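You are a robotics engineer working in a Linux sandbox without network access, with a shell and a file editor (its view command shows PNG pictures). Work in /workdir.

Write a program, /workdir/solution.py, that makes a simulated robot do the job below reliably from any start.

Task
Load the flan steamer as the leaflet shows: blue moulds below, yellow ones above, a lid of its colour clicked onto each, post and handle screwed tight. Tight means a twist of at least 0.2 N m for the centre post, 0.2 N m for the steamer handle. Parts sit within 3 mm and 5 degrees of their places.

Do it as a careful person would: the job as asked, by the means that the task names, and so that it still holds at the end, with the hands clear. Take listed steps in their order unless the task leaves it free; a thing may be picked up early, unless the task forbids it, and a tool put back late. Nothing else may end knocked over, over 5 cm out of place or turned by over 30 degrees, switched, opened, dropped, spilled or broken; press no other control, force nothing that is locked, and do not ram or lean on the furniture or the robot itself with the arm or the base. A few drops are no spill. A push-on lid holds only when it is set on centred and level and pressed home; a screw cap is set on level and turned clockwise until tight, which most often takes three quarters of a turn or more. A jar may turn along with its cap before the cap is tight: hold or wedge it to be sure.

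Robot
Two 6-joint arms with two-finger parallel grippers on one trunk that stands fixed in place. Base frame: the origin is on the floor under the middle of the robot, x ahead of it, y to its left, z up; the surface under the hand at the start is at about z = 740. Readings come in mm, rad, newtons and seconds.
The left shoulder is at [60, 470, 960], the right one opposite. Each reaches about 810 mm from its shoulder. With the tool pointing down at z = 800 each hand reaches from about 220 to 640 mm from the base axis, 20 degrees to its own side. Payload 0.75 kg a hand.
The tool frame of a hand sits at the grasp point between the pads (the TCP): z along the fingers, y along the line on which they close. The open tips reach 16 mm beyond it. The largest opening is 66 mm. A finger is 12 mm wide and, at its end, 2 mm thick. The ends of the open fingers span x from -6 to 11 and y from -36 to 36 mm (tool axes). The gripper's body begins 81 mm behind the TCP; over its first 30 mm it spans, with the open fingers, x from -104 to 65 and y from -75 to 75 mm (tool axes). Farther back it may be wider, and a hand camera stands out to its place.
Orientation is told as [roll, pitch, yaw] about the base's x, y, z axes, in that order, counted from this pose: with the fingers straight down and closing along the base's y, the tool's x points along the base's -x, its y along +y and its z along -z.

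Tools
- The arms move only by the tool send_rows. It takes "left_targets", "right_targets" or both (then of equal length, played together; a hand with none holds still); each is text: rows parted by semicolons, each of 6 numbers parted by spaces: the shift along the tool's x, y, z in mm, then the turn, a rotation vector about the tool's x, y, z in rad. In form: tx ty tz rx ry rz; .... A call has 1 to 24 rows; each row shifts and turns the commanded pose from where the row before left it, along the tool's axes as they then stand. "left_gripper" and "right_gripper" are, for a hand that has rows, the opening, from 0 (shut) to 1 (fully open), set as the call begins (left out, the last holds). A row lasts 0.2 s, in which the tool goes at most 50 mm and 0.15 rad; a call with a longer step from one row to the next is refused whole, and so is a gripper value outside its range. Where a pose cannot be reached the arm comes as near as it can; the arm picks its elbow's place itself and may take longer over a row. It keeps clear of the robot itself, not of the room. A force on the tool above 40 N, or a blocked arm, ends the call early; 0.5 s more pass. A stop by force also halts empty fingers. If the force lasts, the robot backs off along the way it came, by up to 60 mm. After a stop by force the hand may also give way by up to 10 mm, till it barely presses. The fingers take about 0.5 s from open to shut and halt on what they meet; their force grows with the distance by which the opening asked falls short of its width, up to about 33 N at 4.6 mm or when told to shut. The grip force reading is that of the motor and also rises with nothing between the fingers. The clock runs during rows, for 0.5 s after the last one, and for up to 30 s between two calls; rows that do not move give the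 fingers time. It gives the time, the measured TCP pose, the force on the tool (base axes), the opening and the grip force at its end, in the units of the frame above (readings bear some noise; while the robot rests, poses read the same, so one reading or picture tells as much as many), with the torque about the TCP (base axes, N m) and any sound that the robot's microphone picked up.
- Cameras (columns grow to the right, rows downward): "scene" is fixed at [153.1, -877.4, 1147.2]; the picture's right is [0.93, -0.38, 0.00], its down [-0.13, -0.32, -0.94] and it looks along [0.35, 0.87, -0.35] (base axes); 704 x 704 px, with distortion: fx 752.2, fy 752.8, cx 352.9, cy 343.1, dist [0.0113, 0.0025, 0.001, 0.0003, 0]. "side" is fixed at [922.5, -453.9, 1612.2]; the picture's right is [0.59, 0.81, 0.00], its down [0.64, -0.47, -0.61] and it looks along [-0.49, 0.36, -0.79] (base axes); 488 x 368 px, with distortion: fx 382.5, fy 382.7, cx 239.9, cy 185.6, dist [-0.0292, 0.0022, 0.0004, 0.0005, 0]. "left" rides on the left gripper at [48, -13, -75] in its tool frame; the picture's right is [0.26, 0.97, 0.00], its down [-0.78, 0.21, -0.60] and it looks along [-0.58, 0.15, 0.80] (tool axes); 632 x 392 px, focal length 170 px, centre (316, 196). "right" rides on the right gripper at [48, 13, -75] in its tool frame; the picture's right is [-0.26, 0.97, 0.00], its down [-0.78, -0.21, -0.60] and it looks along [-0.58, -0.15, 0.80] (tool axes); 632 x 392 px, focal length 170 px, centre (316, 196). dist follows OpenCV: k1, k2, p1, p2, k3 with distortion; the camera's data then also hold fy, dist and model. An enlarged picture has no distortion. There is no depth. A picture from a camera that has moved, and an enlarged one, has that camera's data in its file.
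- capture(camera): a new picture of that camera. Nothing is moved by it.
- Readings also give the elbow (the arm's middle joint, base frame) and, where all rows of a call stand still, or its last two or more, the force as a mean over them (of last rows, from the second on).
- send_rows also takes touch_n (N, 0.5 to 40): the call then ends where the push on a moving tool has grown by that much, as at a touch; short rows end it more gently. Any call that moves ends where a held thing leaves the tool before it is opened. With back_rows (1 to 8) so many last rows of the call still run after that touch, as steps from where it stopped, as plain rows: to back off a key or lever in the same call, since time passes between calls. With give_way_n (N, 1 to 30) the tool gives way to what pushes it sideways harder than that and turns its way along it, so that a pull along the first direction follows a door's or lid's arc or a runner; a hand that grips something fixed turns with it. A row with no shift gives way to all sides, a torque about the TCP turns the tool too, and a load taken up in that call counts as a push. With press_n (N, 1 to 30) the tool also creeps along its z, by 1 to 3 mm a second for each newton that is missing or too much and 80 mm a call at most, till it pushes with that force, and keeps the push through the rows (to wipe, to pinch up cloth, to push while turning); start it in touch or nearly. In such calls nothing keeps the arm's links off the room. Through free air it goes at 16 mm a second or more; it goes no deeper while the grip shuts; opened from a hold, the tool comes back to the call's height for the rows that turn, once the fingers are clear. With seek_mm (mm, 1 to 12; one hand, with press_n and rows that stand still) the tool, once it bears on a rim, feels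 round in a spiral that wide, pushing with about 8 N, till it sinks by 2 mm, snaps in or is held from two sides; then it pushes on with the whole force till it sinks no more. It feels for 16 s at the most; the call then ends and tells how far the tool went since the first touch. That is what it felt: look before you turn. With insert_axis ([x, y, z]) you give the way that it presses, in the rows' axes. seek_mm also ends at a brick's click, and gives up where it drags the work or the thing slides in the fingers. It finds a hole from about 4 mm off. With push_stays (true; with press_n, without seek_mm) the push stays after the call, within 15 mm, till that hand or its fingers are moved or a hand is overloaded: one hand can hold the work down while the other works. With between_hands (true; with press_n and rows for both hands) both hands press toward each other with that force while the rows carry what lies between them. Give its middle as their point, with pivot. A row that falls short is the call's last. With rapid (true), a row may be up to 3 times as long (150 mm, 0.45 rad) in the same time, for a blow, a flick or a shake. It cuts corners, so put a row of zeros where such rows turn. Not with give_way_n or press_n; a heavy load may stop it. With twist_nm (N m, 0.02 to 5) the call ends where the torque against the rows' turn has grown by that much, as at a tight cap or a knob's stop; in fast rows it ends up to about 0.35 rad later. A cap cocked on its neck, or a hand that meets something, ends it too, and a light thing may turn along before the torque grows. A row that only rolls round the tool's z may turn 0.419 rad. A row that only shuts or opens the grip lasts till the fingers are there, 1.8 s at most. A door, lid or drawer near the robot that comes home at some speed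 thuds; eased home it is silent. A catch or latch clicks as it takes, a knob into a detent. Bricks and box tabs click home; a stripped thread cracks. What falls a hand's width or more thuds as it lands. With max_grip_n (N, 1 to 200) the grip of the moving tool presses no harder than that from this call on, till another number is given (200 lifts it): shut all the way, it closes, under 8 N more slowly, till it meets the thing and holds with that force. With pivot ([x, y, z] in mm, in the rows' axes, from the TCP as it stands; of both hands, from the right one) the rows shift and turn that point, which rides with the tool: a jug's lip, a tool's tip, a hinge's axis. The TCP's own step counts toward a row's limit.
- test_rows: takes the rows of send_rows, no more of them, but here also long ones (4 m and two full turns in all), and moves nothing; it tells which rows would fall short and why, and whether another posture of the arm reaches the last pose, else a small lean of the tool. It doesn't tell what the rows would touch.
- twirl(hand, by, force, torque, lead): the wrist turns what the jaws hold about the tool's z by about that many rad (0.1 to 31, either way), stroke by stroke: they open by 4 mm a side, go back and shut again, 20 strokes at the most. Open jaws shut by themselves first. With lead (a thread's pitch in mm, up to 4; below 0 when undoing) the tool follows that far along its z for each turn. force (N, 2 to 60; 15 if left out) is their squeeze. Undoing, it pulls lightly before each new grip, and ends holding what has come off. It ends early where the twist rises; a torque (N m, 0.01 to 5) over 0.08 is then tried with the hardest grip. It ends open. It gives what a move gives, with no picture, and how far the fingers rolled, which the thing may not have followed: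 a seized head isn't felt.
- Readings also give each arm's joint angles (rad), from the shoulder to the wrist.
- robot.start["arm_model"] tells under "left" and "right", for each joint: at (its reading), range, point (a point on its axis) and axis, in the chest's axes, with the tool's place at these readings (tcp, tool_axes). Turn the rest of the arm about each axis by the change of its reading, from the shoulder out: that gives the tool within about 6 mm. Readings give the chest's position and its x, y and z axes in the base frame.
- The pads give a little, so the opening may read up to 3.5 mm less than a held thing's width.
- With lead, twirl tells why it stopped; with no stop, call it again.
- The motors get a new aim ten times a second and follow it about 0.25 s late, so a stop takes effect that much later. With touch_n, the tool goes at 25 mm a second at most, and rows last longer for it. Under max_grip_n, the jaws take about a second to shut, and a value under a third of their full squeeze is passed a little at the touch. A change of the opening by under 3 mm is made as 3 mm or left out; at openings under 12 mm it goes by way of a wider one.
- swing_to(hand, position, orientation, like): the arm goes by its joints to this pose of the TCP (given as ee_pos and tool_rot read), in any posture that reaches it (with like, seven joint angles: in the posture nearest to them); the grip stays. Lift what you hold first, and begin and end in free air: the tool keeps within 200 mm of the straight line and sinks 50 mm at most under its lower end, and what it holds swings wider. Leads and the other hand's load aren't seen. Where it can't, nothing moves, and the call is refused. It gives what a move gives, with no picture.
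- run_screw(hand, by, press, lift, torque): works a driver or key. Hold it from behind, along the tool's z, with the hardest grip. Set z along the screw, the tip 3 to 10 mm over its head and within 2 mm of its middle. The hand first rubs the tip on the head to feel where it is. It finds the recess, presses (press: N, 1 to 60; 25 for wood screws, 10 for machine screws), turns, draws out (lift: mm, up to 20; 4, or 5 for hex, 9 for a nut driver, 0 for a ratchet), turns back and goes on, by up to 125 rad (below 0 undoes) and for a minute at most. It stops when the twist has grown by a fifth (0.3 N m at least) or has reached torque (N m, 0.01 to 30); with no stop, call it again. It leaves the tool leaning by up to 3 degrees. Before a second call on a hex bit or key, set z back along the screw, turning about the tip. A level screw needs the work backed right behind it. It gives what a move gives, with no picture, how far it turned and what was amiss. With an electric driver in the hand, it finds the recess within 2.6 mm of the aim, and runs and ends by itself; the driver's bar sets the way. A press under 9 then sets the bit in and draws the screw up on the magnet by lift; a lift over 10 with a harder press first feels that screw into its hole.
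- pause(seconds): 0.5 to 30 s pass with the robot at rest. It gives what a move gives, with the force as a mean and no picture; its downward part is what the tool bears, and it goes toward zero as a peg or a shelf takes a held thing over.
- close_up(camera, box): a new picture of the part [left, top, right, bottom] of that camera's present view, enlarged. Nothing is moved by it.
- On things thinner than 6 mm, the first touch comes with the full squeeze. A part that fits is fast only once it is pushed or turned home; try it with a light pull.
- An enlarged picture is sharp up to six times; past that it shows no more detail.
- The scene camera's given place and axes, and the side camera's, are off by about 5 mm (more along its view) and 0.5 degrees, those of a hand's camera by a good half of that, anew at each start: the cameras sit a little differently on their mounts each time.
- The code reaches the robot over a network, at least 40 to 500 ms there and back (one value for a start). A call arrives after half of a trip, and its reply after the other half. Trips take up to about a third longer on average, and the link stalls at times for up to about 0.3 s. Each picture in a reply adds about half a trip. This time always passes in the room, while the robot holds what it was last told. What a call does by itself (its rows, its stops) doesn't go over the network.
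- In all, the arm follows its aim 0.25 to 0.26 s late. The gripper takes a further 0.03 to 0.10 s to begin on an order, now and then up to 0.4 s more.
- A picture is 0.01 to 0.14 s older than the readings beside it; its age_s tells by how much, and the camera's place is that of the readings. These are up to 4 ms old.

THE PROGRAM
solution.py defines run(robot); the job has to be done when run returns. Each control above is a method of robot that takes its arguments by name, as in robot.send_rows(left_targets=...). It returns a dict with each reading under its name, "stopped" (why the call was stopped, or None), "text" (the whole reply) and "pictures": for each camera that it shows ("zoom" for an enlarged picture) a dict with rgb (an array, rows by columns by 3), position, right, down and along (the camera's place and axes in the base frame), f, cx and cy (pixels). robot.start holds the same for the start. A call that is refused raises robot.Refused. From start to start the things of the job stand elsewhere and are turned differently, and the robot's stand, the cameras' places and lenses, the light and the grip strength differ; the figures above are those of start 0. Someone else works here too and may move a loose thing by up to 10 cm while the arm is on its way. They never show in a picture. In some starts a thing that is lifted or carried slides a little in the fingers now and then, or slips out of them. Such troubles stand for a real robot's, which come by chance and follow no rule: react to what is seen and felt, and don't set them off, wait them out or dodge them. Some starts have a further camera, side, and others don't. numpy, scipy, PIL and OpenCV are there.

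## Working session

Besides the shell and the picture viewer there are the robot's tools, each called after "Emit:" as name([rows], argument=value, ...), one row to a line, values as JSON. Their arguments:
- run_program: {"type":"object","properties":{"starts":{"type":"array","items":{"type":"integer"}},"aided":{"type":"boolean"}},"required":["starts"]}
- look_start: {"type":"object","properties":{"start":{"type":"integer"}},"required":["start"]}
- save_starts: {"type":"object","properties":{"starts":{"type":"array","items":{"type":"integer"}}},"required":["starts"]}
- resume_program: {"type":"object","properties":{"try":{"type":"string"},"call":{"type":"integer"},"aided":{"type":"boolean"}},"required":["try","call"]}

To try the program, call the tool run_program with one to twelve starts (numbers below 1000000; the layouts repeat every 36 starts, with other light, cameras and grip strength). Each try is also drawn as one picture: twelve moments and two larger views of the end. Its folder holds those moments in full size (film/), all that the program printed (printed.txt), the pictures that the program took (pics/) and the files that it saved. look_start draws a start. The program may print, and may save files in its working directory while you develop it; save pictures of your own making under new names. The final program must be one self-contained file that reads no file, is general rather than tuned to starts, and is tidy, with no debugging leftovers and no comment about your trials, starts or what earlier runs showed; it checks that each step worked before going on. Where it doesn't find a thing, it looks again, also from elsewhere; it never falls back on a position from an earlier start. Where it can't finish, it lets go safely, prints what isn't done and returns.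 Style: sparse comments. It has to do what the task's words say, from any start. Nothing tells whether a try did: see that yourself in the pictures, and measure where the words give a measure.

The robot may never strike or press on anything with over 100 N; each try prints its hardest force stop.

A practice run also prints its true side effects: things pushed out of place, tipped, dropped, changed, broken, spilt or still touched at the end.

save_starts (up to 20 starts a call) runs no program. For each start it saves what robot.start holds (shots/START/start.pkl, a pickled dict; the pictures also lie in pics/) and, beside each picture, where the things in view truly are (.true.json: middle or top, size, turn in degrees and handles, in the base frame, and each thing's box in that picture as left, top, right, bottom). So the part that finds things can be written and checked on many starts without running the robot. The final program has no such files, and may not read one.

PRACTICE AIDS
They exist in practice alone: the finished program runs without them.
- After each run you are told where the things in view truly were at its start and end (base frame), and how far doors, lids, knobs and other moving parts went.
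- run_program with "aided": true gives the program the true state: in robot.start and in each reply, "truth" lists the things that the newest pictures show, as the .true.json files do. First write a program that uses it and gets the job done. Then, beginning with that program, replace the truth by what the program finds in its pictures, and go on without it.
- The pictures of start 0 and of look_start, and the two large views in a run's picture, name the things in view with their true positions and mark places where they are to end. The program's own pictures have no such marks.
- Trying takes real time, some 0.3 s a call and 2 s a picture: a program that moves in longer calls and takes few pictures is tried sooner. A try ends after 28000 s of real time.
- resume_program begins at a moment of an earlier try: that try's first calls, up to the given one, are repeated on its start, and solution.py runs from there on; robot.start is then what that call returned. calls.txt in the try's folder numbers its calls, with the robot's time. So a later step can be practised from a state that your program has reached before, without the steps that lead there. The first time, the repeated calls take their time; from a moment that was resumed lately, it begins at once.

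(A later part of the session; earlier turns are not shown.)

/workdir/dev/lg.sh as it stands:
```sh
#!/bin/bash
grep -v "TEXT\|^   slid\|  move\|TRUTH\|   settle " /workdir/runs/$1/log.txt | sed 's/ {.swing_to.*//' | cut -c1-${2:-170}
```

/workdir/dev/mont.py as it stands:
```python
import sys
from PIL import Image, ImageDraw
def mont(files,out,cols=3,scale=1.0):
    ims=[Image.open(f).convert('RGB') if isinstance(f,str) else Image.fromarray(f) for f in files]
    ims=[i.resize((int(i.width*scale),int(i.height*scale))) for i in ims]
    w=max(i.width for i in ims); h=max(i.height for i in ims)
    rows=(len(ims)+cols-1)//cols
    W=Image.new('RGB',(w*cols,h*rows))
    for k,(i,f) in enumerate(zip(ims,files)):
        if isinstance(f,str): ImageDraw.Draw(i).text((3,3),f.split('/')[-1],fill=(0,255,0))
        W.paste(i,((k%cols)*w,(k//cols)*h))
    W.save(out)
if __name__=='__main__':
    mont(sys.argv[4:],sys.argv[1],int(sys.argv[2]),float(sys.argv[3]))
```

```bash
cd /workdir/dev; grep -A200 "MOUNT post" ../runs/023_start6/log.txt | grep -v "TRUTH" | cut -c1-220 | head -120
```

```text
MOUNT post [587.  105.5 752.9] left tilt 20.0 [ 0.  0. 24.]
  move l 9 [-1.5 -0.3  1. ] dq [ 1. -8. 12.  3. -4. -3.] by [-151.  609. -685.   42.  -89.   17.] F [-10.6, 7.5, -1.3]
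  v169 sight post | [584.8 102.4 747.7] lean 0.2 yaw -10.2 sh 0.92 n 83
  v170 found blue lid 0.22 | [715.9 210.3 739.1] lean 2.3 yaw -0.6 sh 0.45 n 95
  move l 3 [ 1.  3. -1.] dq [-4. -1.  4. -2.  0. -1.] by [  4.  31.  65.   0. -91.  20.] F [1.8, -0.5, 2.3]
  v171 sight post | [582.7 104.  752.9] lean 0.2 yaw -10.1 sh 0.72 n 181
  move l 2 [ 0.1  2.  -0.8] dq [-5. -2.  5.  6.  0.  0.] by [  5. -18.  15.   0.   0.   0.] F [11.8, -7.3, -0.4]
  v172 sight post | [582.8 103.7 753.7] lean 0.2 yaw -10.1 sh 0.77 n 188
  move l 4 [ 0.2  3.  -1.2] dq [-3. -4. 11. -3. -4.  2.] by [   6.   60.   76.  -10. -142.    0.] F [1.3, -0.6, 1.4]
gripped post 28.6 31.4
TROUBLE the post slipped out of the fingers
  move l 4 [-0.4  0.2  4.2] dq [ 0. -8.  3.  0.  3.  2.] by [  0. -38. -80.   0. 117.   0.] F [-0.5, -0.3, -2.8]
  move l 4 [-0.5 -1.7  2.3] dq [ 3. -3. -1.  0. -1.  8.] by [-22. -82. -20.   0. 247. -22.] F [2.4, -2.3, -2.1]
  v173 found post 0.90 | [589.9 103.6 746.9] lean 0.3 yaw 0.0 sh 0.90 n 98
MARK setting a post in its place call 304 t 324.7 {'swing_to': (3, 3), 'send_rows': (164, 407), 'capture': (24, 30), 'close_up': (113, 147)}
MOUNT post [589.9 103.6 746.9] left tilt 20.0 [ 0.  0. 24.]
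  move l 3 [ 1.2 -2.6  0.4] dq [  2.  18. -36.   0.  18.  -9.] by [  14.  130.  -63.    0. -201.    0.] F [-10.0, 7.8, -0.8]
  v174 sight post | [588.  104.1 748.4] lean 0.2 yaw 0.0 sh 0.88 n 92
  v175 found blue lid 0.21 | [713.4 211.9 742.7] lean 5.7 yaw 1.6 sh 0.43 n 95
  move l 3 [ 1.1 -1.5 -0.4] dq [ -1.   9. -16.   5.   6.  -2.] by [ -1. -12.  96.   0. -81.  18.] F [11.5, -8.0, -1.0]
  v176 sight post | [590.  103.6 743.7] lean 0.2 yaw 0.0 sh 0.33 n 181
TROUBLE the post is not where it was
  move l 4 [-0.7  0.9  0.6] dq [ 0. -4.  4. -2.  2.  0.] by [   0.  -10. -130.    0.  141.    0.] F [-10.6, 7.6, -1.4]
  move l 3 [-2.3 -0.6 -0.6] dq [ 4. -7. 14. -2. -5.  1.] by [-20. -98.  96.   0. 129. -18.] F [5.0, -3.5, -1.0]
  v177 found post 0.89 | [591.1 102.9 746.8] lean 0.2 yaw -0.0 sh 0.89 n 97
MARK setting a post in its place call 316 t 336.3 {'swing_to': (4, 4), 'send_rows': (169, 419), 'capture': (26, 33), 'close_up': (117, 153)}
MOUNT post [591.1 102.9 746.8] left tilt 20.0 [ 0.  0. 24.]
  move l 3 [-1.5 -1.3  0.8] dq [ 2. -7. 11.  2. -7.  0.] by [  17.  116.  -46.    0. -212.    0.] F [-8.6, 7.2, -0.7]
  v178 sight post | [587.9 104.2 747.4] lean 0.3 yaw -0.0 sh 0.83 n 93
  v179 found blue lid 0.17 | [713.8 211.6 742.3] lean 3.5 yaw 0.6 sh 0.41 n 93
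  move l 3 [-0.  -1.5 -0.7] dq [ 1.  2. -1.  4. -4. -1.] by [ -2.   5.  67.   0. -64.  15.] F [1.3, -0.8, 1.8]
  v180 sight post | [588.9 102.9 744.4] lean 0.1 yaw 0.0 sh 0.36 n 185
  move l 4 [-0.1  1.3 -1.8] dq [-2.  2.  0. -2.  1.  7.] by [   0.   67.   74.    0. -140.    0.] F [-3.7, 1.9, 1.5]
gripped post 26.0 31.2
  move l 3 [-0.3  0.6 -0.8] dq [ 0.  3. -4. -2.  6.  3.] by [  0. -32. -23.   0.  55.   0.] F [0.4, -0.6, -3.7]
  v181 held post | [587.6 104.4 768.7] lean 0.4 yaw 0.1 sh 0.25 n 150
   slid [ 1.  -1.  -0.4  0.2  0.  -0.1] w 26.0
  move l 8 [ 1.5 -1.9  2.7] dq [  2.   4. -18.  -6.  15.  11.] by [ 186. -444.  689.  -10. -252.   35.] F [1.3, 0.3, 1.9]
  v182 held post | [444.9  83.3 811.2] lean 1.3 yaw -8.5 sh 0.44 n 107
   slid [-0.9  0.2  0.5  1.2 -0.4 -0.4] w 26.0
  v183 family rack | [440.4  85.  758.8] lean 0.5 yaw 1.0 sh 0.92 n 323
   settle blue mould [ 0.2  0.2 -0. ] [ 0.1  0.1 -0. ] 0.91 115
   settle blue mould [-1.   0.8  0. ] [ 0.   0.1 -0. ] 0.95 82
   off [ 3.5 -1.3 28.5  0.1  0. ]
  move l 3 [ 2.  -1.4  1.5] dq [ -1.   4. -11.  -1.   6.   5.] by [  3.  15.  38.   0. -55.   0.] F [0.8, -0.5, 1.7]
  v184 held post | [444.4  83.  794.7] lean 1.3 yaw -8.4 sh 0.39 n 110
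   slid [-1.6  0.7  1.2  1.2  0.  -0.4] w 26.0
  v185 family rack | [440.2  84.2 758.7] lean 0.3 yaw 1.0 sh 0.89 n 320
   settle blue mould [ 0.3  0.1 -0. ] [ 0. -0. -0.] 0.84 109
   settle blue mould [-1.1  1.   0. ] [-0.1  0.2 -0. ] 0.95 100
   off [ 2.2 -0.5 12.6 -0.1 -0.1]
  move l 2 [ 1.5 -0.8  1.1] dq [-0.  0. -3. -2. -2.  0.] by [2. 0. 5. 0. 0. 0.] F [-0.7, 0.8, 0.3]
  v186 held post | [444.1  82.6 794. ] lean 1.1 yaw -8.6 sh 0.43 n 108
   slid [-1.9  0.9  1.5  1.1 -0.  -0.4] w 26.0
  v187 family rack | [440.5  84.8 759.2] lean 0.2 yaw 1.0 sh 0.90 n 320
   settle blue mould [ 0.2  0.1 -0. ] [-0.1 -0.   0. ] 0.86 105
   settle blue mould [-1.  1.  0.] [ 0.  0. -0.] 0.94 102
   off [ 1.2 -1.3 11.6  0.  -0.2]
  move l 2 [-0.6 -1.7  0.3] dq [ 0.  2. -6.  9.  4. -7.] by [ 0. -2.  6.  0.  0.  0.] F [1.7, -2.6, -3.1]
  v188 held post | [442.2  82.3 794.3] lean 1.3 yaw -8.7 sh 0.42 n 106
   slid [-2.1  0.9  0.9  1.  -0.2 -0.4] w 26.0
  v189 family rack | [440.2  84.9 759.2] lean 0.3 yaw 1.1 sh 0.90 n 314
   settle blue mould [ 0.2  0.1 -0. ] [-0. -0.  0.] 0.85 100
   settle blue mould [-1.   1.1  0. ] [ 0.1  0.  -0. ] 0.94 102
   off [-0.3 -1.9 11.3 -0.1  0.2]
  move l 2 [ 0.6 -2.3  0.1] dq [ 3.  2. -2. -2. -7.  2.] by [-3. -2.  4.  0.  0.  0.] F [4.0, -5.4, -2.5]
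  v190 held post | [446.9  80.  793.9] lean 2.4 yaw -8.7 sh 0.44 n 112
   slid [-5.6  2.2  2.5  0.5 -2.2 -0.2] w 26.0
  v191 family rack | [440.2  84.8 758.9] lean 0.2 yaw 1.2 sh 0.90 n 318
   settle blue mould [ 0.1  0.2 -0. ] [-0.   0.1 -0. ] 0.86 105
   settle blue mould [-0.9  1.1  0. ] [ 0.   0.1 -0. ] 0.94 102
   off [ 0.6 -2.2 11.4 -0.2 -0. ]
  move l 4 [ 0.2 -0.9  0.8] dq [  1.  -4.   6.  -4. -10.   1.] by [ -1.  16.  18.   0. -31.   0.] F [1.0, -1.0, 1.6]
   down 0 -0.19 [1.0, -1.0, 1.6]
  v192 held post | [445.9  81.7 783.2] lean 2.1 yaw -8.7 sh 0.51 n 115
   slid [-5.4  2.1  1.5  0.7 -1.5 -0.3] w 26.0
  v193 family rack | [440.8  84.2 759.7] lean 0.2 yaw 1.2 sh 0.87 n 330
   settle blue mould [ 0.1  0.1 -0. ] [-0.1 -0.1  0. ] 0.77 94
   settle blue mould [-0.9  1.1  0. ] [ 0.1 -0.  -0. ] 0.97 118
   off [ 5.1 -2.6 -0.5 -1.8 -1.1]
  move l 4 [ 3.1  0.8 -0.8] dq [-4.  4. -4. -2. -3.  2.] by [  7.  -7. -36. -17.  78.   0.] F [0.5, 0.1, -4.2]
  move l 3 [ 1.3  0.8 -1.4] dq [ -3.   1.   5.   0. -10.  -2.] by [  5.  13.  14.   0. -24.   0.] F [0.7, -0.9, 1.5]
   down 1 -2.42 [0.7, -0.9, 1.5]
  v194 held post | [445.8  84.2 781.2] lean 0.7 yaw -9.5 sh 0.47 n 115
   slid [-1.8  0.7  0.7 -0.2 -0.3  0.1] w 26.0
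  v195 family rack | [440.3  84.8 758.5] lean 0.2 yaw 1.3 sh 0.88 n 311
   settle blue mould [-0.  0. -0.] [-0.1 -0.1  0. ] 0.79 82
   settle blue mould [-0.9  1.1  0. ] [ 0. -0. -0.] 0.96 120
   off [ 3.6  0.3 -1.2  0.1 -0.3]
  move l 7 [ 2.3 -1.6  1.3] dq [ -4.   9. -19.   9.  12.  -1.] by [   2. -107. -103.    0.  209.    0.] F [-0.2, 0.4, -3.2]
  v196 family rack | [440.9  84.9 759. ] lean 1.0 yaw 1.2 sh 0.85 n 476
   settle blue mould [-1.9 -0.6  0. ] [-0.8  0.1  0. ] 0.95 102
   settle blue mould [ 0.6 -0.1 -0. ] [ 0.6 -0.1 -0. ] 0.9 149
   settle blue mould [-0.6  1.3  0. ] [ 0.3  0.2 -0. ] 0.98 114
  v197 settled | [440.9  84.9 759.2] lean 0.5 yaw 1.2 sh 0.93 n 472
  v198 check post | [442.4  88.  783. ] lean 0.6 yaw -9.5 sh 0.17 n 112
   placed [ 1.4  3.  -0.2  0.4 -0.4  0. ]
TROUBLE the post doesn't sit in its place
  move l 4 [0.2 0.3 2.6] dq [ 0. -2. -5.  0.  6.  0.] by [  0. -35. -97.   0. 132.   0.] F [0.3, 0.3, -2.9]
  move l 3 [0.4 0.8 0.3] dq [-3. -5.  8.  4. -9.  1.] by [-43. -28. 151.  29.   0. -76.] F [6.5, -5.6, -0.6]
  v199 found post 0.66 | [431.4  88.3 869.2] lean 179.3 yaw -71.4 sh 0.68 n 76
MARK setting a post in its place call 350 t 369.8 {'swing_to': (5, 5), 'send_rows': (187, 462), 'capture': (28, 35), 'close_up': (130, 168)}
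TROUBLE the post can't be taken where it lies
  move l 2 [ 1.8 -0.6 -0.7] dq [-1.  3. -1. -2. -7.  0.] by [ 13. -25.  49.   0. -19.   0.] F [5.6, -5.0, 0.4]
  v200 found post 0.61 | [429.6  88.9 864.5] lean 176.9 yaw 122.2 sh 0.64 n 73
MARK setting a post in its place call 355 t 400.9 {'swing_to': (6, 8), 'send_rows': (189, 490), 'capture': (29, 36), 'close_up': (131, 169)}
TROUBLE the post can't be taken where it lies
  move l 3 [ 0.9 -0.7  0.4] dq [ 0.  1. -3.  0. -1.  0.] by [ 0.  9. -6.  0.  6.  0.] F [1.1, -0.4, 2.2]
  v201 found post 0.67 | [430.2  87.4 864.4] lean 177.8 yaw 132.7 sh 0.69 n 73
MARK setting a post in its place call 360 t 431.6 {'swing_to': (7, 10), 'send_rows': (191, 512), 'capture': (30, 37), 'close_up': (132, 170)}
TROUBLE the post can't be taken where it lies
  move l 4 [ 1.6 -0.1  1.1] dq [ 0.  0. -3. -6. -2.  0.] by [   0.  -35. -100.    0.  135.    0.] F [0.0, 0.1, -2.8]
  move l 4 [ 0.1  0.3 -0.2] dq [-1. -1.  3.  2. -3.  0.] by [   1.   32.   96.    0. -128.    0.] F [0.3, -0.5, 3.1]
  v202 found post 0.61 | [429.6  88.2 864.6] lean 177.4 yaw 136.5 sh 0.64 n 71
MARK setting a post in its place call 366 t 464.6 {'swing_to': (8, 12), 'send_rows': (194, 543), 'capture': (31, 38), 'close_up': (133, 171)}
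TROUBLE the post can't be taken where it lies
```

```bash
cd /workdir/runs/023_start6; python /workdir/dev/mont.py /workdir/dev/m.png 3 1 v171.jpg v172.jpg v173.jpg v176.jpg v180.jpg v181.jpg v184.jpg v190.jpg v194.jpg v198.jpg v199.jpg v201.jpg; grep -n "post\b" calls.txt | head; sed -n 296,304p calls.txt | cut -c1-300
```

```text
296 317.3 s send_rows
297 318.5 s send_rows
298 319.7 s send_rows
299 321.0 s send_rows
300 321.8 s swing_to
301 323.2 s send_rows
302 324.7 s send_rows
303 324.8 s capture
304 325.0 s close_up
```

View /workdir/dev/m.png

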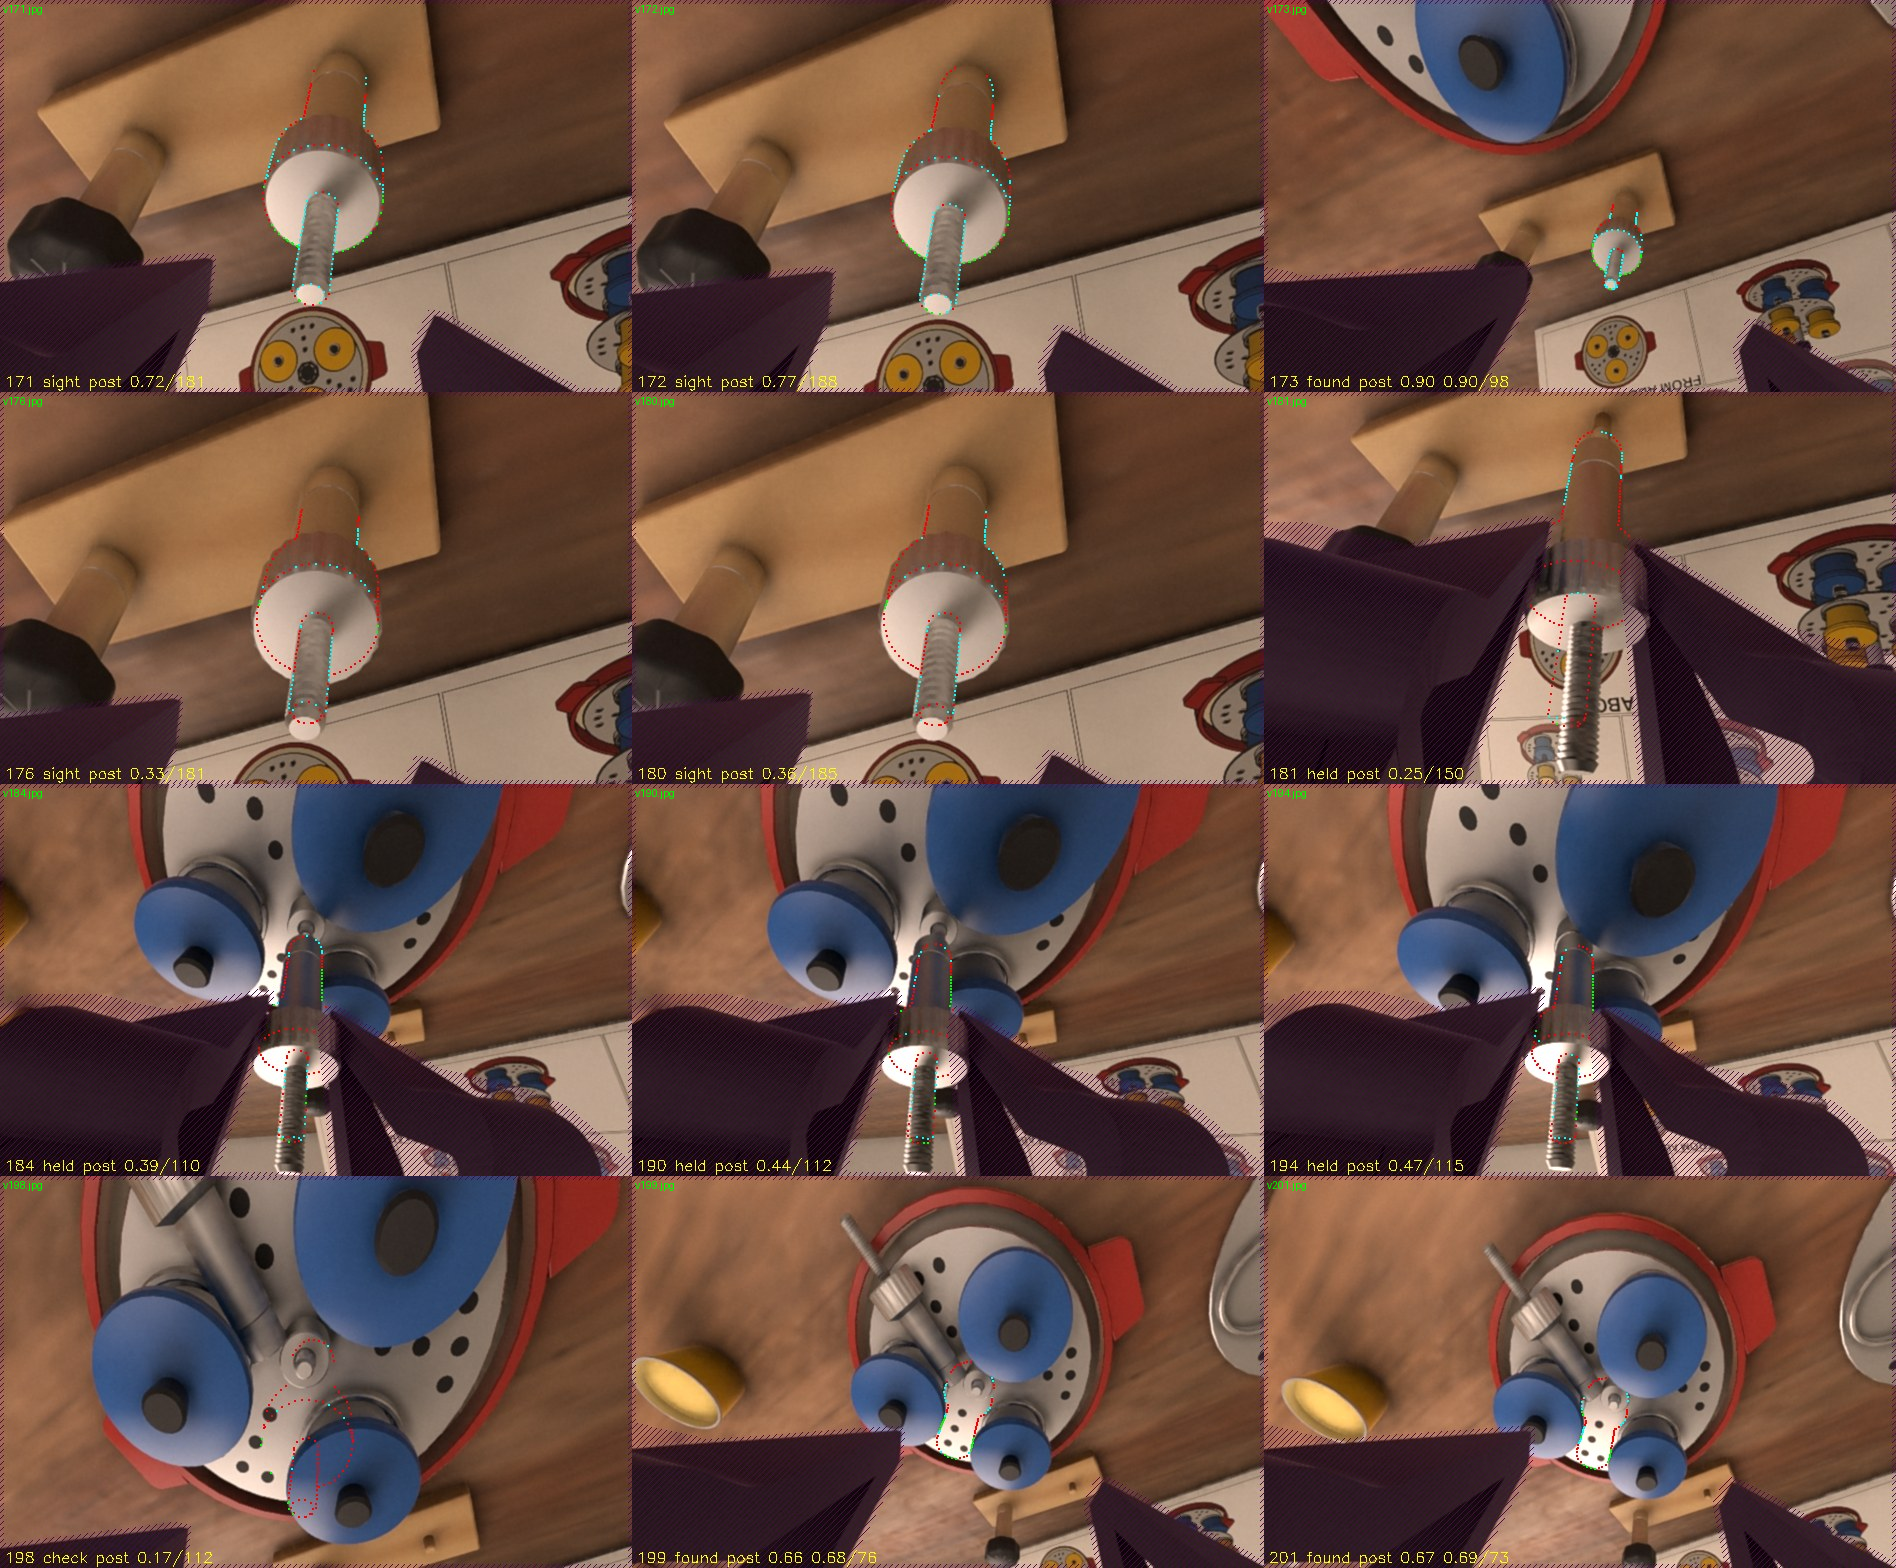

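```bash
cd /workdir/runs; grep -B12 "TROUBLE.*slipped" 02*/log.txt | grep -v "TRUTH\|settle" | grep "TROUBLE\|gripped\|TEXT\|  move\|down" | cut -c1-260; echo; grep -h "   slid" 02[23]*/log.txt | python -c "
import sys,re,numpy as np
A=np.array([[float(v) for v in re.findall(r'-?\d+\.?\d*',l)][:6] for l in sys.stdin]); print(len(A)); print(np.percentile(np.abs(A),[50,90,99,100],axis=0))"
```

```text
020_start0/log.txt-  move r 10 [ 0.2 -2.4 -5.6] dq [-5. 11.  1. 10. -5. -9.] by [-419. -446.  881.  151. -431. -269.] F [2.6, 1.7, 0.1]
020_start0/log.txt-  move r 3 [2.6 0.2 0.1] dq [ -4.   6. -14.   3.  10.  -6.] by [ 12.  69. -32.  41. -33. -57.] F [-3.8, -2.8, 1.9]
020_start0/log.txt-  move r 2 [ 1.  -0.7 -2. ] dq [  0.   6.  -6. -16.   3.  14.] by [  4.  -6.  13.   0. -10.   0.] F [5.9, 1.9, -3.8]
020_start0/log.txt-  move r 2 [-1.5 -0.8 -1.2] dq [ 0. -1.  7.  7. -4. -9.] by [  0.  43.   4.  40. -50. -38.] F [-1.1, -0.1, 3.6]
020_start0/log.txt-gripped rack 20.7 33.1
020_start0/log.txt-  move r 3 [-3.2 -2.9 -5.4] dq [  0.   6.   6. -10.   2.  10.] by [  0. -56.   1. -30.  54.  32.] F [4.9, 3.0, -6.0]
020_start0/log.txt-  TEXT 99.4 ['stopped in row 7 (right hand): the held thing left the tool; the commanded pose is now the measured one'] ['stopped in row 7 (right hand)']
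020_start0/log.txt:TROUBLE the rack slipped out of the fingers
022_start6/log.txt-  move l 6 [1.6 1.5 2.8] dq [ -2.   7. -25.  -4.  22.   2.] by [ -91.  277. -300.   -7. -505. -381.] F [-6.6, 5.3, 0.5]
022_start6/log.txt-  move l 3 [ -1.5   2.8 -10.1] dq [-3.  9. 10.  5. -3. -7.] by [  12.    2.  109.    0. -114.    0.] F [3.6, -3.3, 0.1]
022_start6/log.txt-  move l 2 [-1.   1.7  0.1] dq [-1. -6. 11. -1.  1.  0.] by [  3. -17.   1.   0.   0.  19.] F [3.9, -2.8, -3.2]
022_start6/log.txt-  move l 2 [-0.   1.6  1.1] dq [-2. -2. -1.  0.  8.  2.] by [  2.  16. -32.   0.  15.   0.] F [-9.7, 9.2, 0.7]
022_start6/log.txt-  move l 3 [1.2 1.3 1.5] dq [-4. -5.  5.  6. -4. -8.] by [  7.  35.  42. -26. -81.  46.] F [0.9, -0.6, 2.2]
022_start6/log.txt-gripped handle 34.6 31.2
022_start6/log.txt-  TEXT 439.8 ['stopped in row 3 (left hand): the held thing left the tool; the commanded pose is now the measured one'] ['stopped in row 3 (left hand)']
022_start6/log.txt:TROUBLE the handle slipped out of the fingers
023_start0/log.txt-  move r 4 [1.6 1.  3.9] dq [ -2.  -0. -13.   2.  10.   1.] by [  4.   9.  24.   0. -34.   0.] F [1.9, 1.0, 4.1]
023_start0/log.txt-   down 6 1.95 [1.9, 1.0, 4.1]
023_start0/log.txt-TROUBLE the blue lid doesn't go into its place
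023_start0/log.txt-  move r 4 [1.1 0.6 1.7] dq [  0.   4. -13.  -3.   8.   0.] by [  0. -44. -69.   0. 113.   0.] F [1.2, 2.0, -2.9]
023_start0/log.txt-  move r 7 [ 2.7 -1.8  2.1] dq [-10.  -4.  -2.  10.   2.  -4.] by [-135. -376.  904.  -73. -528.   58.] F [4.0, 4.6, -3.3]
023_start0/log.txt-  move r 6 [1.7 0.9 2. ] dq [-2. -2. -4.  3.  1.  0.] by [  11.  106.   20.  -31. -123.   27.] F [0.7, -0.5, 2.6]
023_start0/log.txt-  TEXT 276.8 ['stopped in row 1 (right hand): the held thing left the tool; the commanded pose is now the measured one'] ['stopped in row 1 (right hand)']
023_start0/log.txt:TROUBLE the blue lid slipped out of the fingers
023_start6/log.txt-  move l 9 [-1.5 -0.3  1. ] dq [ 1. -8. 12.  3. -4. -3.] by [-151.  609. -685.   42.  -89.   17.] F [-10.6, 7.5, -1.3]
023_start6/log.txt-  move l 3 [ 1.  3. -1.] dq [-4. -1.  4. -2.  0. -1.] by [  4.  31.  65.   0. -91.  20.] F [1.8, -0.5, 2.3]
023_start6/log.txt-  move l 2 [ 0.1  2.  -0.8] dq [-5. -2.  5.  6.  0.  0.] by [  5. -18.  15.   0.   0.   0.] F [11.8, -7.3, -0.4]
023_start6/log.txt-  move l 4 [ 0.2  3.  -1.2] dq [-3. -4. 11. -3. -4.  2.] by [   6.   60.   76.  -10. -142.    0.] F [1.3, -0.6, 1.4]
023_start6/log.txt-gripped post 28.6 31.4
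023_start6/log.txt:TROUBLE the post slipped out of the fingers

1601
[[0.1 0.  0.1 0.1 0.1 0. ]
 [0.7 0.4 0.5 0.4 0.5 0.2]
 [2.1 2.1 1.5 1.6 2.2 1.2]
 [5.6 3.4 3.7 3.6 6.3 1.7]]
```

```bash
cd /workdir/runs; grep -B42 -A60 "TROUBLE the blue lid doesn't go" 023_start0/log.txt | grep -v "settle" | sed 's/ {.swing_to.*//' | cut -c1-330
```

```text
   slid [-0.  -0.  -0.  -0.1  0.2  0. ] w 14.8
  v106 family rack | [440.8  95.4 757.9] lean 0.3 yaw -1.9 sh 0.74 n 256
   off [ 0.2 -1.2  4.6  0.1  0.3]
  move r 2 [-0.7 -2.9 -3.4] dq [-1.  6. -2. -2. 12.  1.] by [ 1. -7.  0.  0.  0.  0.] F [1.5, 1.0, -3.2]
  v107 held blue lid | [413.9  49.4 806.7] lean 0.5 yaw 43.5 sh 0.94 n 108
   slid [-0.2  0.1  0.1 -0.1 -0.6  0. ] w 14.8
  v108 family rack | [441.1  94.9 757.8] lean 0.2 yaw -2.0 sh 0.75 n 248
   off [-0.5 -2.3  5.5  0.   0.7]
  move r 2 [2.4 0.6 1.4] dq [-3. -1. -2.  2. -5.  4.] by [  5.  -1.  -7. -11.   0.   0.] F [1.9, 2.2, -2.8]
  v109 held blue lid | [416.7  52.3 811.2] lean 0.6 yaw 43.5 sh 0.94 n 118
   slid [ 0.  0. -0. -0. -0.  0.] w 14.8
  v110 family rack | [440.8  95.  757.8] lean 0.7 yaw -1.9 sh 0.75 n 377
   off [ 2.6  1.5 10.4  0.1 -0.6]
  move r 2 [2.2 0.3 1. ] dq [-0. -2.  1. -8. -7.  3.] by [ 2. -3. 11.  0.  0.  0.] F [5.9, 6.1, -2.2]
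  v112 held blue lid | [416.4  51.1 810.5] lean 0.7 yaw 43.6 sh 0.93 n 116
   slid [-0.  -0.   0.  -0.   0.1  0. ] w 14.8
  v113 family rack | [441.1  95.7 758.5] lean 0.1 yaw -2.0 sh 0.84 n 287
   off [ 2.  -0.1  8.8 -0.3 -0.7]
  move r 3 [1.6 1.3 4.5] dq [-2. -5. -3.  3. -1.  0.] by [  3.  13.  10.   0. -18.   0.] F [0.9, 1.5, 4.2]
   down 0 2.51 [0.9, 1.5, 4.2]
  move r 3 [-1.2 -1.8 -2.6] dq [ 1.  0.  7. -2.  0.  0.] by [ -2.  -1. -17.   0.  28.   0.] F [-3.7, -6.0, 0.0]
  move r 3 [0.4 0.4 4.6] dq [ 0. -8.  1.  0.  2.  0.] by [  0.  11.   4.   0. -23.   0.] F [-1.0, 0.6, 4.4]
   down 1 2.63 [-1.0, 0.6, 4.4]
  move r 3 [-0.3 -0.5  1.2] dq [ 0. -2.  0. -1.  4.  0.] by [  3.   0. -19.   0.  24.   0.] F [-5.3, -7.6, 0.0]
  move r 3 [0.8 1.4 6. ] dq [ 0. -8. -4.  1.  3.  0.] by [  0.  14.  11.   0. -26.   0.] F [-1.2, -2.7, 5.3]
   down 2 4.03 [-1.2, -2.7, 5.3]
  move r 3 [ 1.  -0.1  2. ] dq [-2. -4.  2.  2. -2.  0.] by [ 2. -9.  3.  0. 14.  0.] F [7.3, 9.5, -2.1]
  move r 3 [1.9 0.1 5.9] dq [ -1. -10.   0.  -3.   1.   0.] by [  1.  16.   9.   0. -20.   0.] F [-1.9, -3.6, 5.9]
   down 3 3.89 [-1.9, -3.6, 5.9]
  move r 3 [ 1.1 -0.5  1.3] dq [-2.  1. -7.  1.  8.  0.] by [  2. -10.   5.   0.  13.   0.] F [5.4, 7.9, -3.1]
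  move r 3 [2.8 0.6 5.9] dq [-4. -9. -2.  2. -1.  0.] by [  2.  11.  18.   0. -30.   0.] F [-3.5, -6.7, 6.0]
   down 4 3.9 [-3.5, -6.7, 6.0]
  move r 3 [-1.5  0.8  0.8] dq [ 2. -6. 10.  4. -8.  0.] by [ 0. -7. -2.  0. 20.  0.] F [7.8, 9.8, -2.9]
  move r 3 [1.4 1.8 6.2] dq [-0. -9. -1.  0. -2. -1.] by [ -3.  18.   0.   0. -14.   0.] F [-5.7, -6.3, 4.4]
   down 5 4.17 [-5.7, -6.3, 4.4]
  move r 3 [ 2.5 -0.5  2.3] dq [ -2.   3. -13.  -6.  11.   0.] by [ -2.   2. -19.   0.  29.   0.] F [-5.8, -8.0, 0.3]
  move r 4 [1.6 1.  3.9] dq [ -2.  -0. -13.   2.  10.   1.] by [  4.   9.  24.   0. -34.   0.] F [1.9, 1.0, 4.1]
   down 6 1.95 [1.9, 1.0, 4.1]
TROUBLE the blue lid doesn't go into its place
  move r 4 [1.1 0.6 1.7] dq [  0.   4. -13.  -3.   8.   0.] by [  0. -44. -69.   0. 113.   0.] F [1.2, 2.0, -2.9]
  v114 held blue lid | [416.9  51.7 852.7] lean 2.5 yaw 43.4 sh 0.95 n 121
   slid [ 0.4  1.2 -0.7 -2.9  0.6  0.8] w 14.8
  move r 7 [ 2.7 -1.8  2.1] dq [-10.  -4.  -2.  10.   2.  -4.] by [-135. -376.  904.  -73. -528.   58.] F [4.0, 4.6, -3.3]
  v115 held blue lid | [ 398.7 -106.7  797. ] lean 0.6 yaw 34.3 sh 0.98 n 132
   slid [-0.   0.   0.1 -0.2  0.   0.1] w 14.8
  move r 6 [1.7 0.9 2. ] dq [-2. -2. -4.  3.  1.  0.] by [  11.  106.   20.  -31. -123.   27.] F [0.7, -0.5, 2.6]
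   touch 7 8.98 [0.7, -0.5, 2.6]
  TEXT 276.8 ['stopped in row 1 (right hand): the held thing left the tool; the commanded pose is now the measured one'] ['stopped in row 1 (right hand)']
TROUBLE the blue lid slipped out of the fingers
  move r 4 [-0.1 -1.4 -1.4] dq [ 0.  1.  5. -7. -4.  8.] by [  0. -97. -16.  14. 112. -17.] F [0.1, 0.5, -4.0]
  move r 5 [0.3 1.7 2.6] dq [ 3. -7.  2. -1. -9. -2.] by [ -51. -281.  -21.   92.  363. -127.] F [4.6, 5.0, -0.9]
  v116 found blue lid 0.95 | [ 369.5 -124.9  740. ] lean 0.7 yaw -0.0 sh 0.97 n 118
TRUTH pan(440.0 80.0 740.0 y-90.0 t0.0) mould(415.0 125.0 761.0 y-79.0 t0.0) mould(415.0 36.0 761.0 y-86.0 t0.0) mould(493.0 80.0 761.0 y-119.0 t0.0) rack(441.0 80.0 758.0 y30.0 t0.0)
MARK setting a blue lid in its place call 249 t 280.6
MOUNT blue lid [ 306.5 -345.   736.2] right tilt 20.0 [ 0.   0.  40.3]
  move r 12 [3.6 0.9 2.5] dq [-5. -5. -5. -4. -3. -1.] by [-145. -175.  813. -682. -485. 1715.] F [-0.5, 0.9, 2.6]
  v117 sight blue lid | [ 309.1 -344.3  741.7] lean 0.3 yaw 3.0 sh 0.87 n 159
  move r 3 [0.5 1.4 0.2] dq [ 1.  0. -4. 12.  0. -7.] by [   1.  124.   15. -187.  -95.  209.] F [-0.1, -0.5, 2.4]
  v118 sight blue lid | [ 307.6 -344.9  741.2] lean 0.3 yaw 3.2 sh 0.93 n 203
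  move r 2 [1.5 1.2 0.8] dq [  5.  -1.   0. -28.   1.  33.] by [  -5.   80.    8. -167.  -53.  171.] F [0.3, 0.4, 2.4]
gripped blue lid 15.0 33.0
  move r 3 [ 0.9  0.1 -1.5] dq [-5.  7. -2. -2. -7.  4.] by [   0. -107.   -5.  226.   66. -243.] F [-0.3, 0.0, -4.1]
  v119 held blue lid | [ 310.2 -343.2  765.2] lean 0.5 yaw 2.9 sh 0.98 n 129
   slid [-0.8  0.3 -0.2 -0.2 -0.4  0.1] w 15.0
  move r 15 [-1.1 -1.  -2.6] dq [ 2.  7. -6. -6. 12. -0.] by [  342.   669. -1479.   835.   514. -1828.] F [-4.4, -7.4, 0.9]
  v120 held blue lid | [413.2  50.1 821.6] lean 0.8 yaw 83.5 sh 0.91 n 109
   slid [ 0.2 -0.1  0.1  0.3 -0.1 -0.1] w 15.0
  v121 family rack | [439.9  95.3 756.8] lean 1.2 yaw -1.6 sh 0.78 n 340
   off [-0.5 -2.  20.9 -0.6  0.7]
  move r 3 [-0.9 -0.4 -0.2] dq [-1.  2. -4.  7.  9. -5.] by [  1.  19.   7.   0. -32.   0.] F [-0.1, 0.4, 1.1]
  v123 held blue lid | [412.7  51.7 809.3] lean 0.7 yaw 83.7 sh 0.94 n 90
   slid [-0.   0.  -0.1 -0.2  0.2  0.1] w 15.0
  v124 family rack | [440.1  95.4 757. ] lean 0.3 yaw -1.4 sh 0.76 n 326
   off [-1.8 -0.1  8.5  0.1  0.6]
  move r 2 [-1.6  0.7 -1.4] dq [ 1.  1.  4.  6. -4. -6.] by [ -5.   2.  -5.  10.   0. -15.] F [-5.9, -7.5, 0.3]
  v126 held blue lid | [412.9  52.5 808.1] lean 0.6 yaw 84.3 sh 0.92 n 93
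   slid [-0.   0.   0.   0.  -0.1  0. ] w 15.0
  v127 family rack | [439.9  95.3 757.4] lean 0.3 yaw -1.2 sh 0.74 n 325
   off [-1.4  0.8  7.2  0.6  0.5]
  move r 2 [0.3 2.  0.8] dq [ 2.  0.  0.  0. -7. -3.] by [-3. -3.  0.  0.  0.  0.] F [4.8, 7.1, -2.6]
  v128 held blue lid | [414.6  53.7 810.4] lean 0.4 yaw 84.4 sh 0.95 n 114
   slid [ 0.   0.  -0.  -0.1  0.2  0. ] w 15.0
  v129 family rack | [439.3  95.4 756.9] lean 0.3 yaw -1.5 sh 0.77 n 402
   off [ 1.4  1.5 10.   0.6  0.3]
  move r 2 [-0.1 -1.3 -1. ] dq [-0. -2.  7. -4. -3.  1.] by [  5.  -2.   7. -16.   0.  20.] F [6.6, 8.3, -2.5]
  v131 held blue lid | [413.1  50.8 808.1] lean 0.5 yaw 83.9 sh 0.91 n 91
   slid [ 0.  -0.   0.   0.  -0.1 -0. ] w 15.0
  v132 family rack | [439.7  95.6 757.9] lean 0.3 yaw -1.4 sh 0.83 n 311
```

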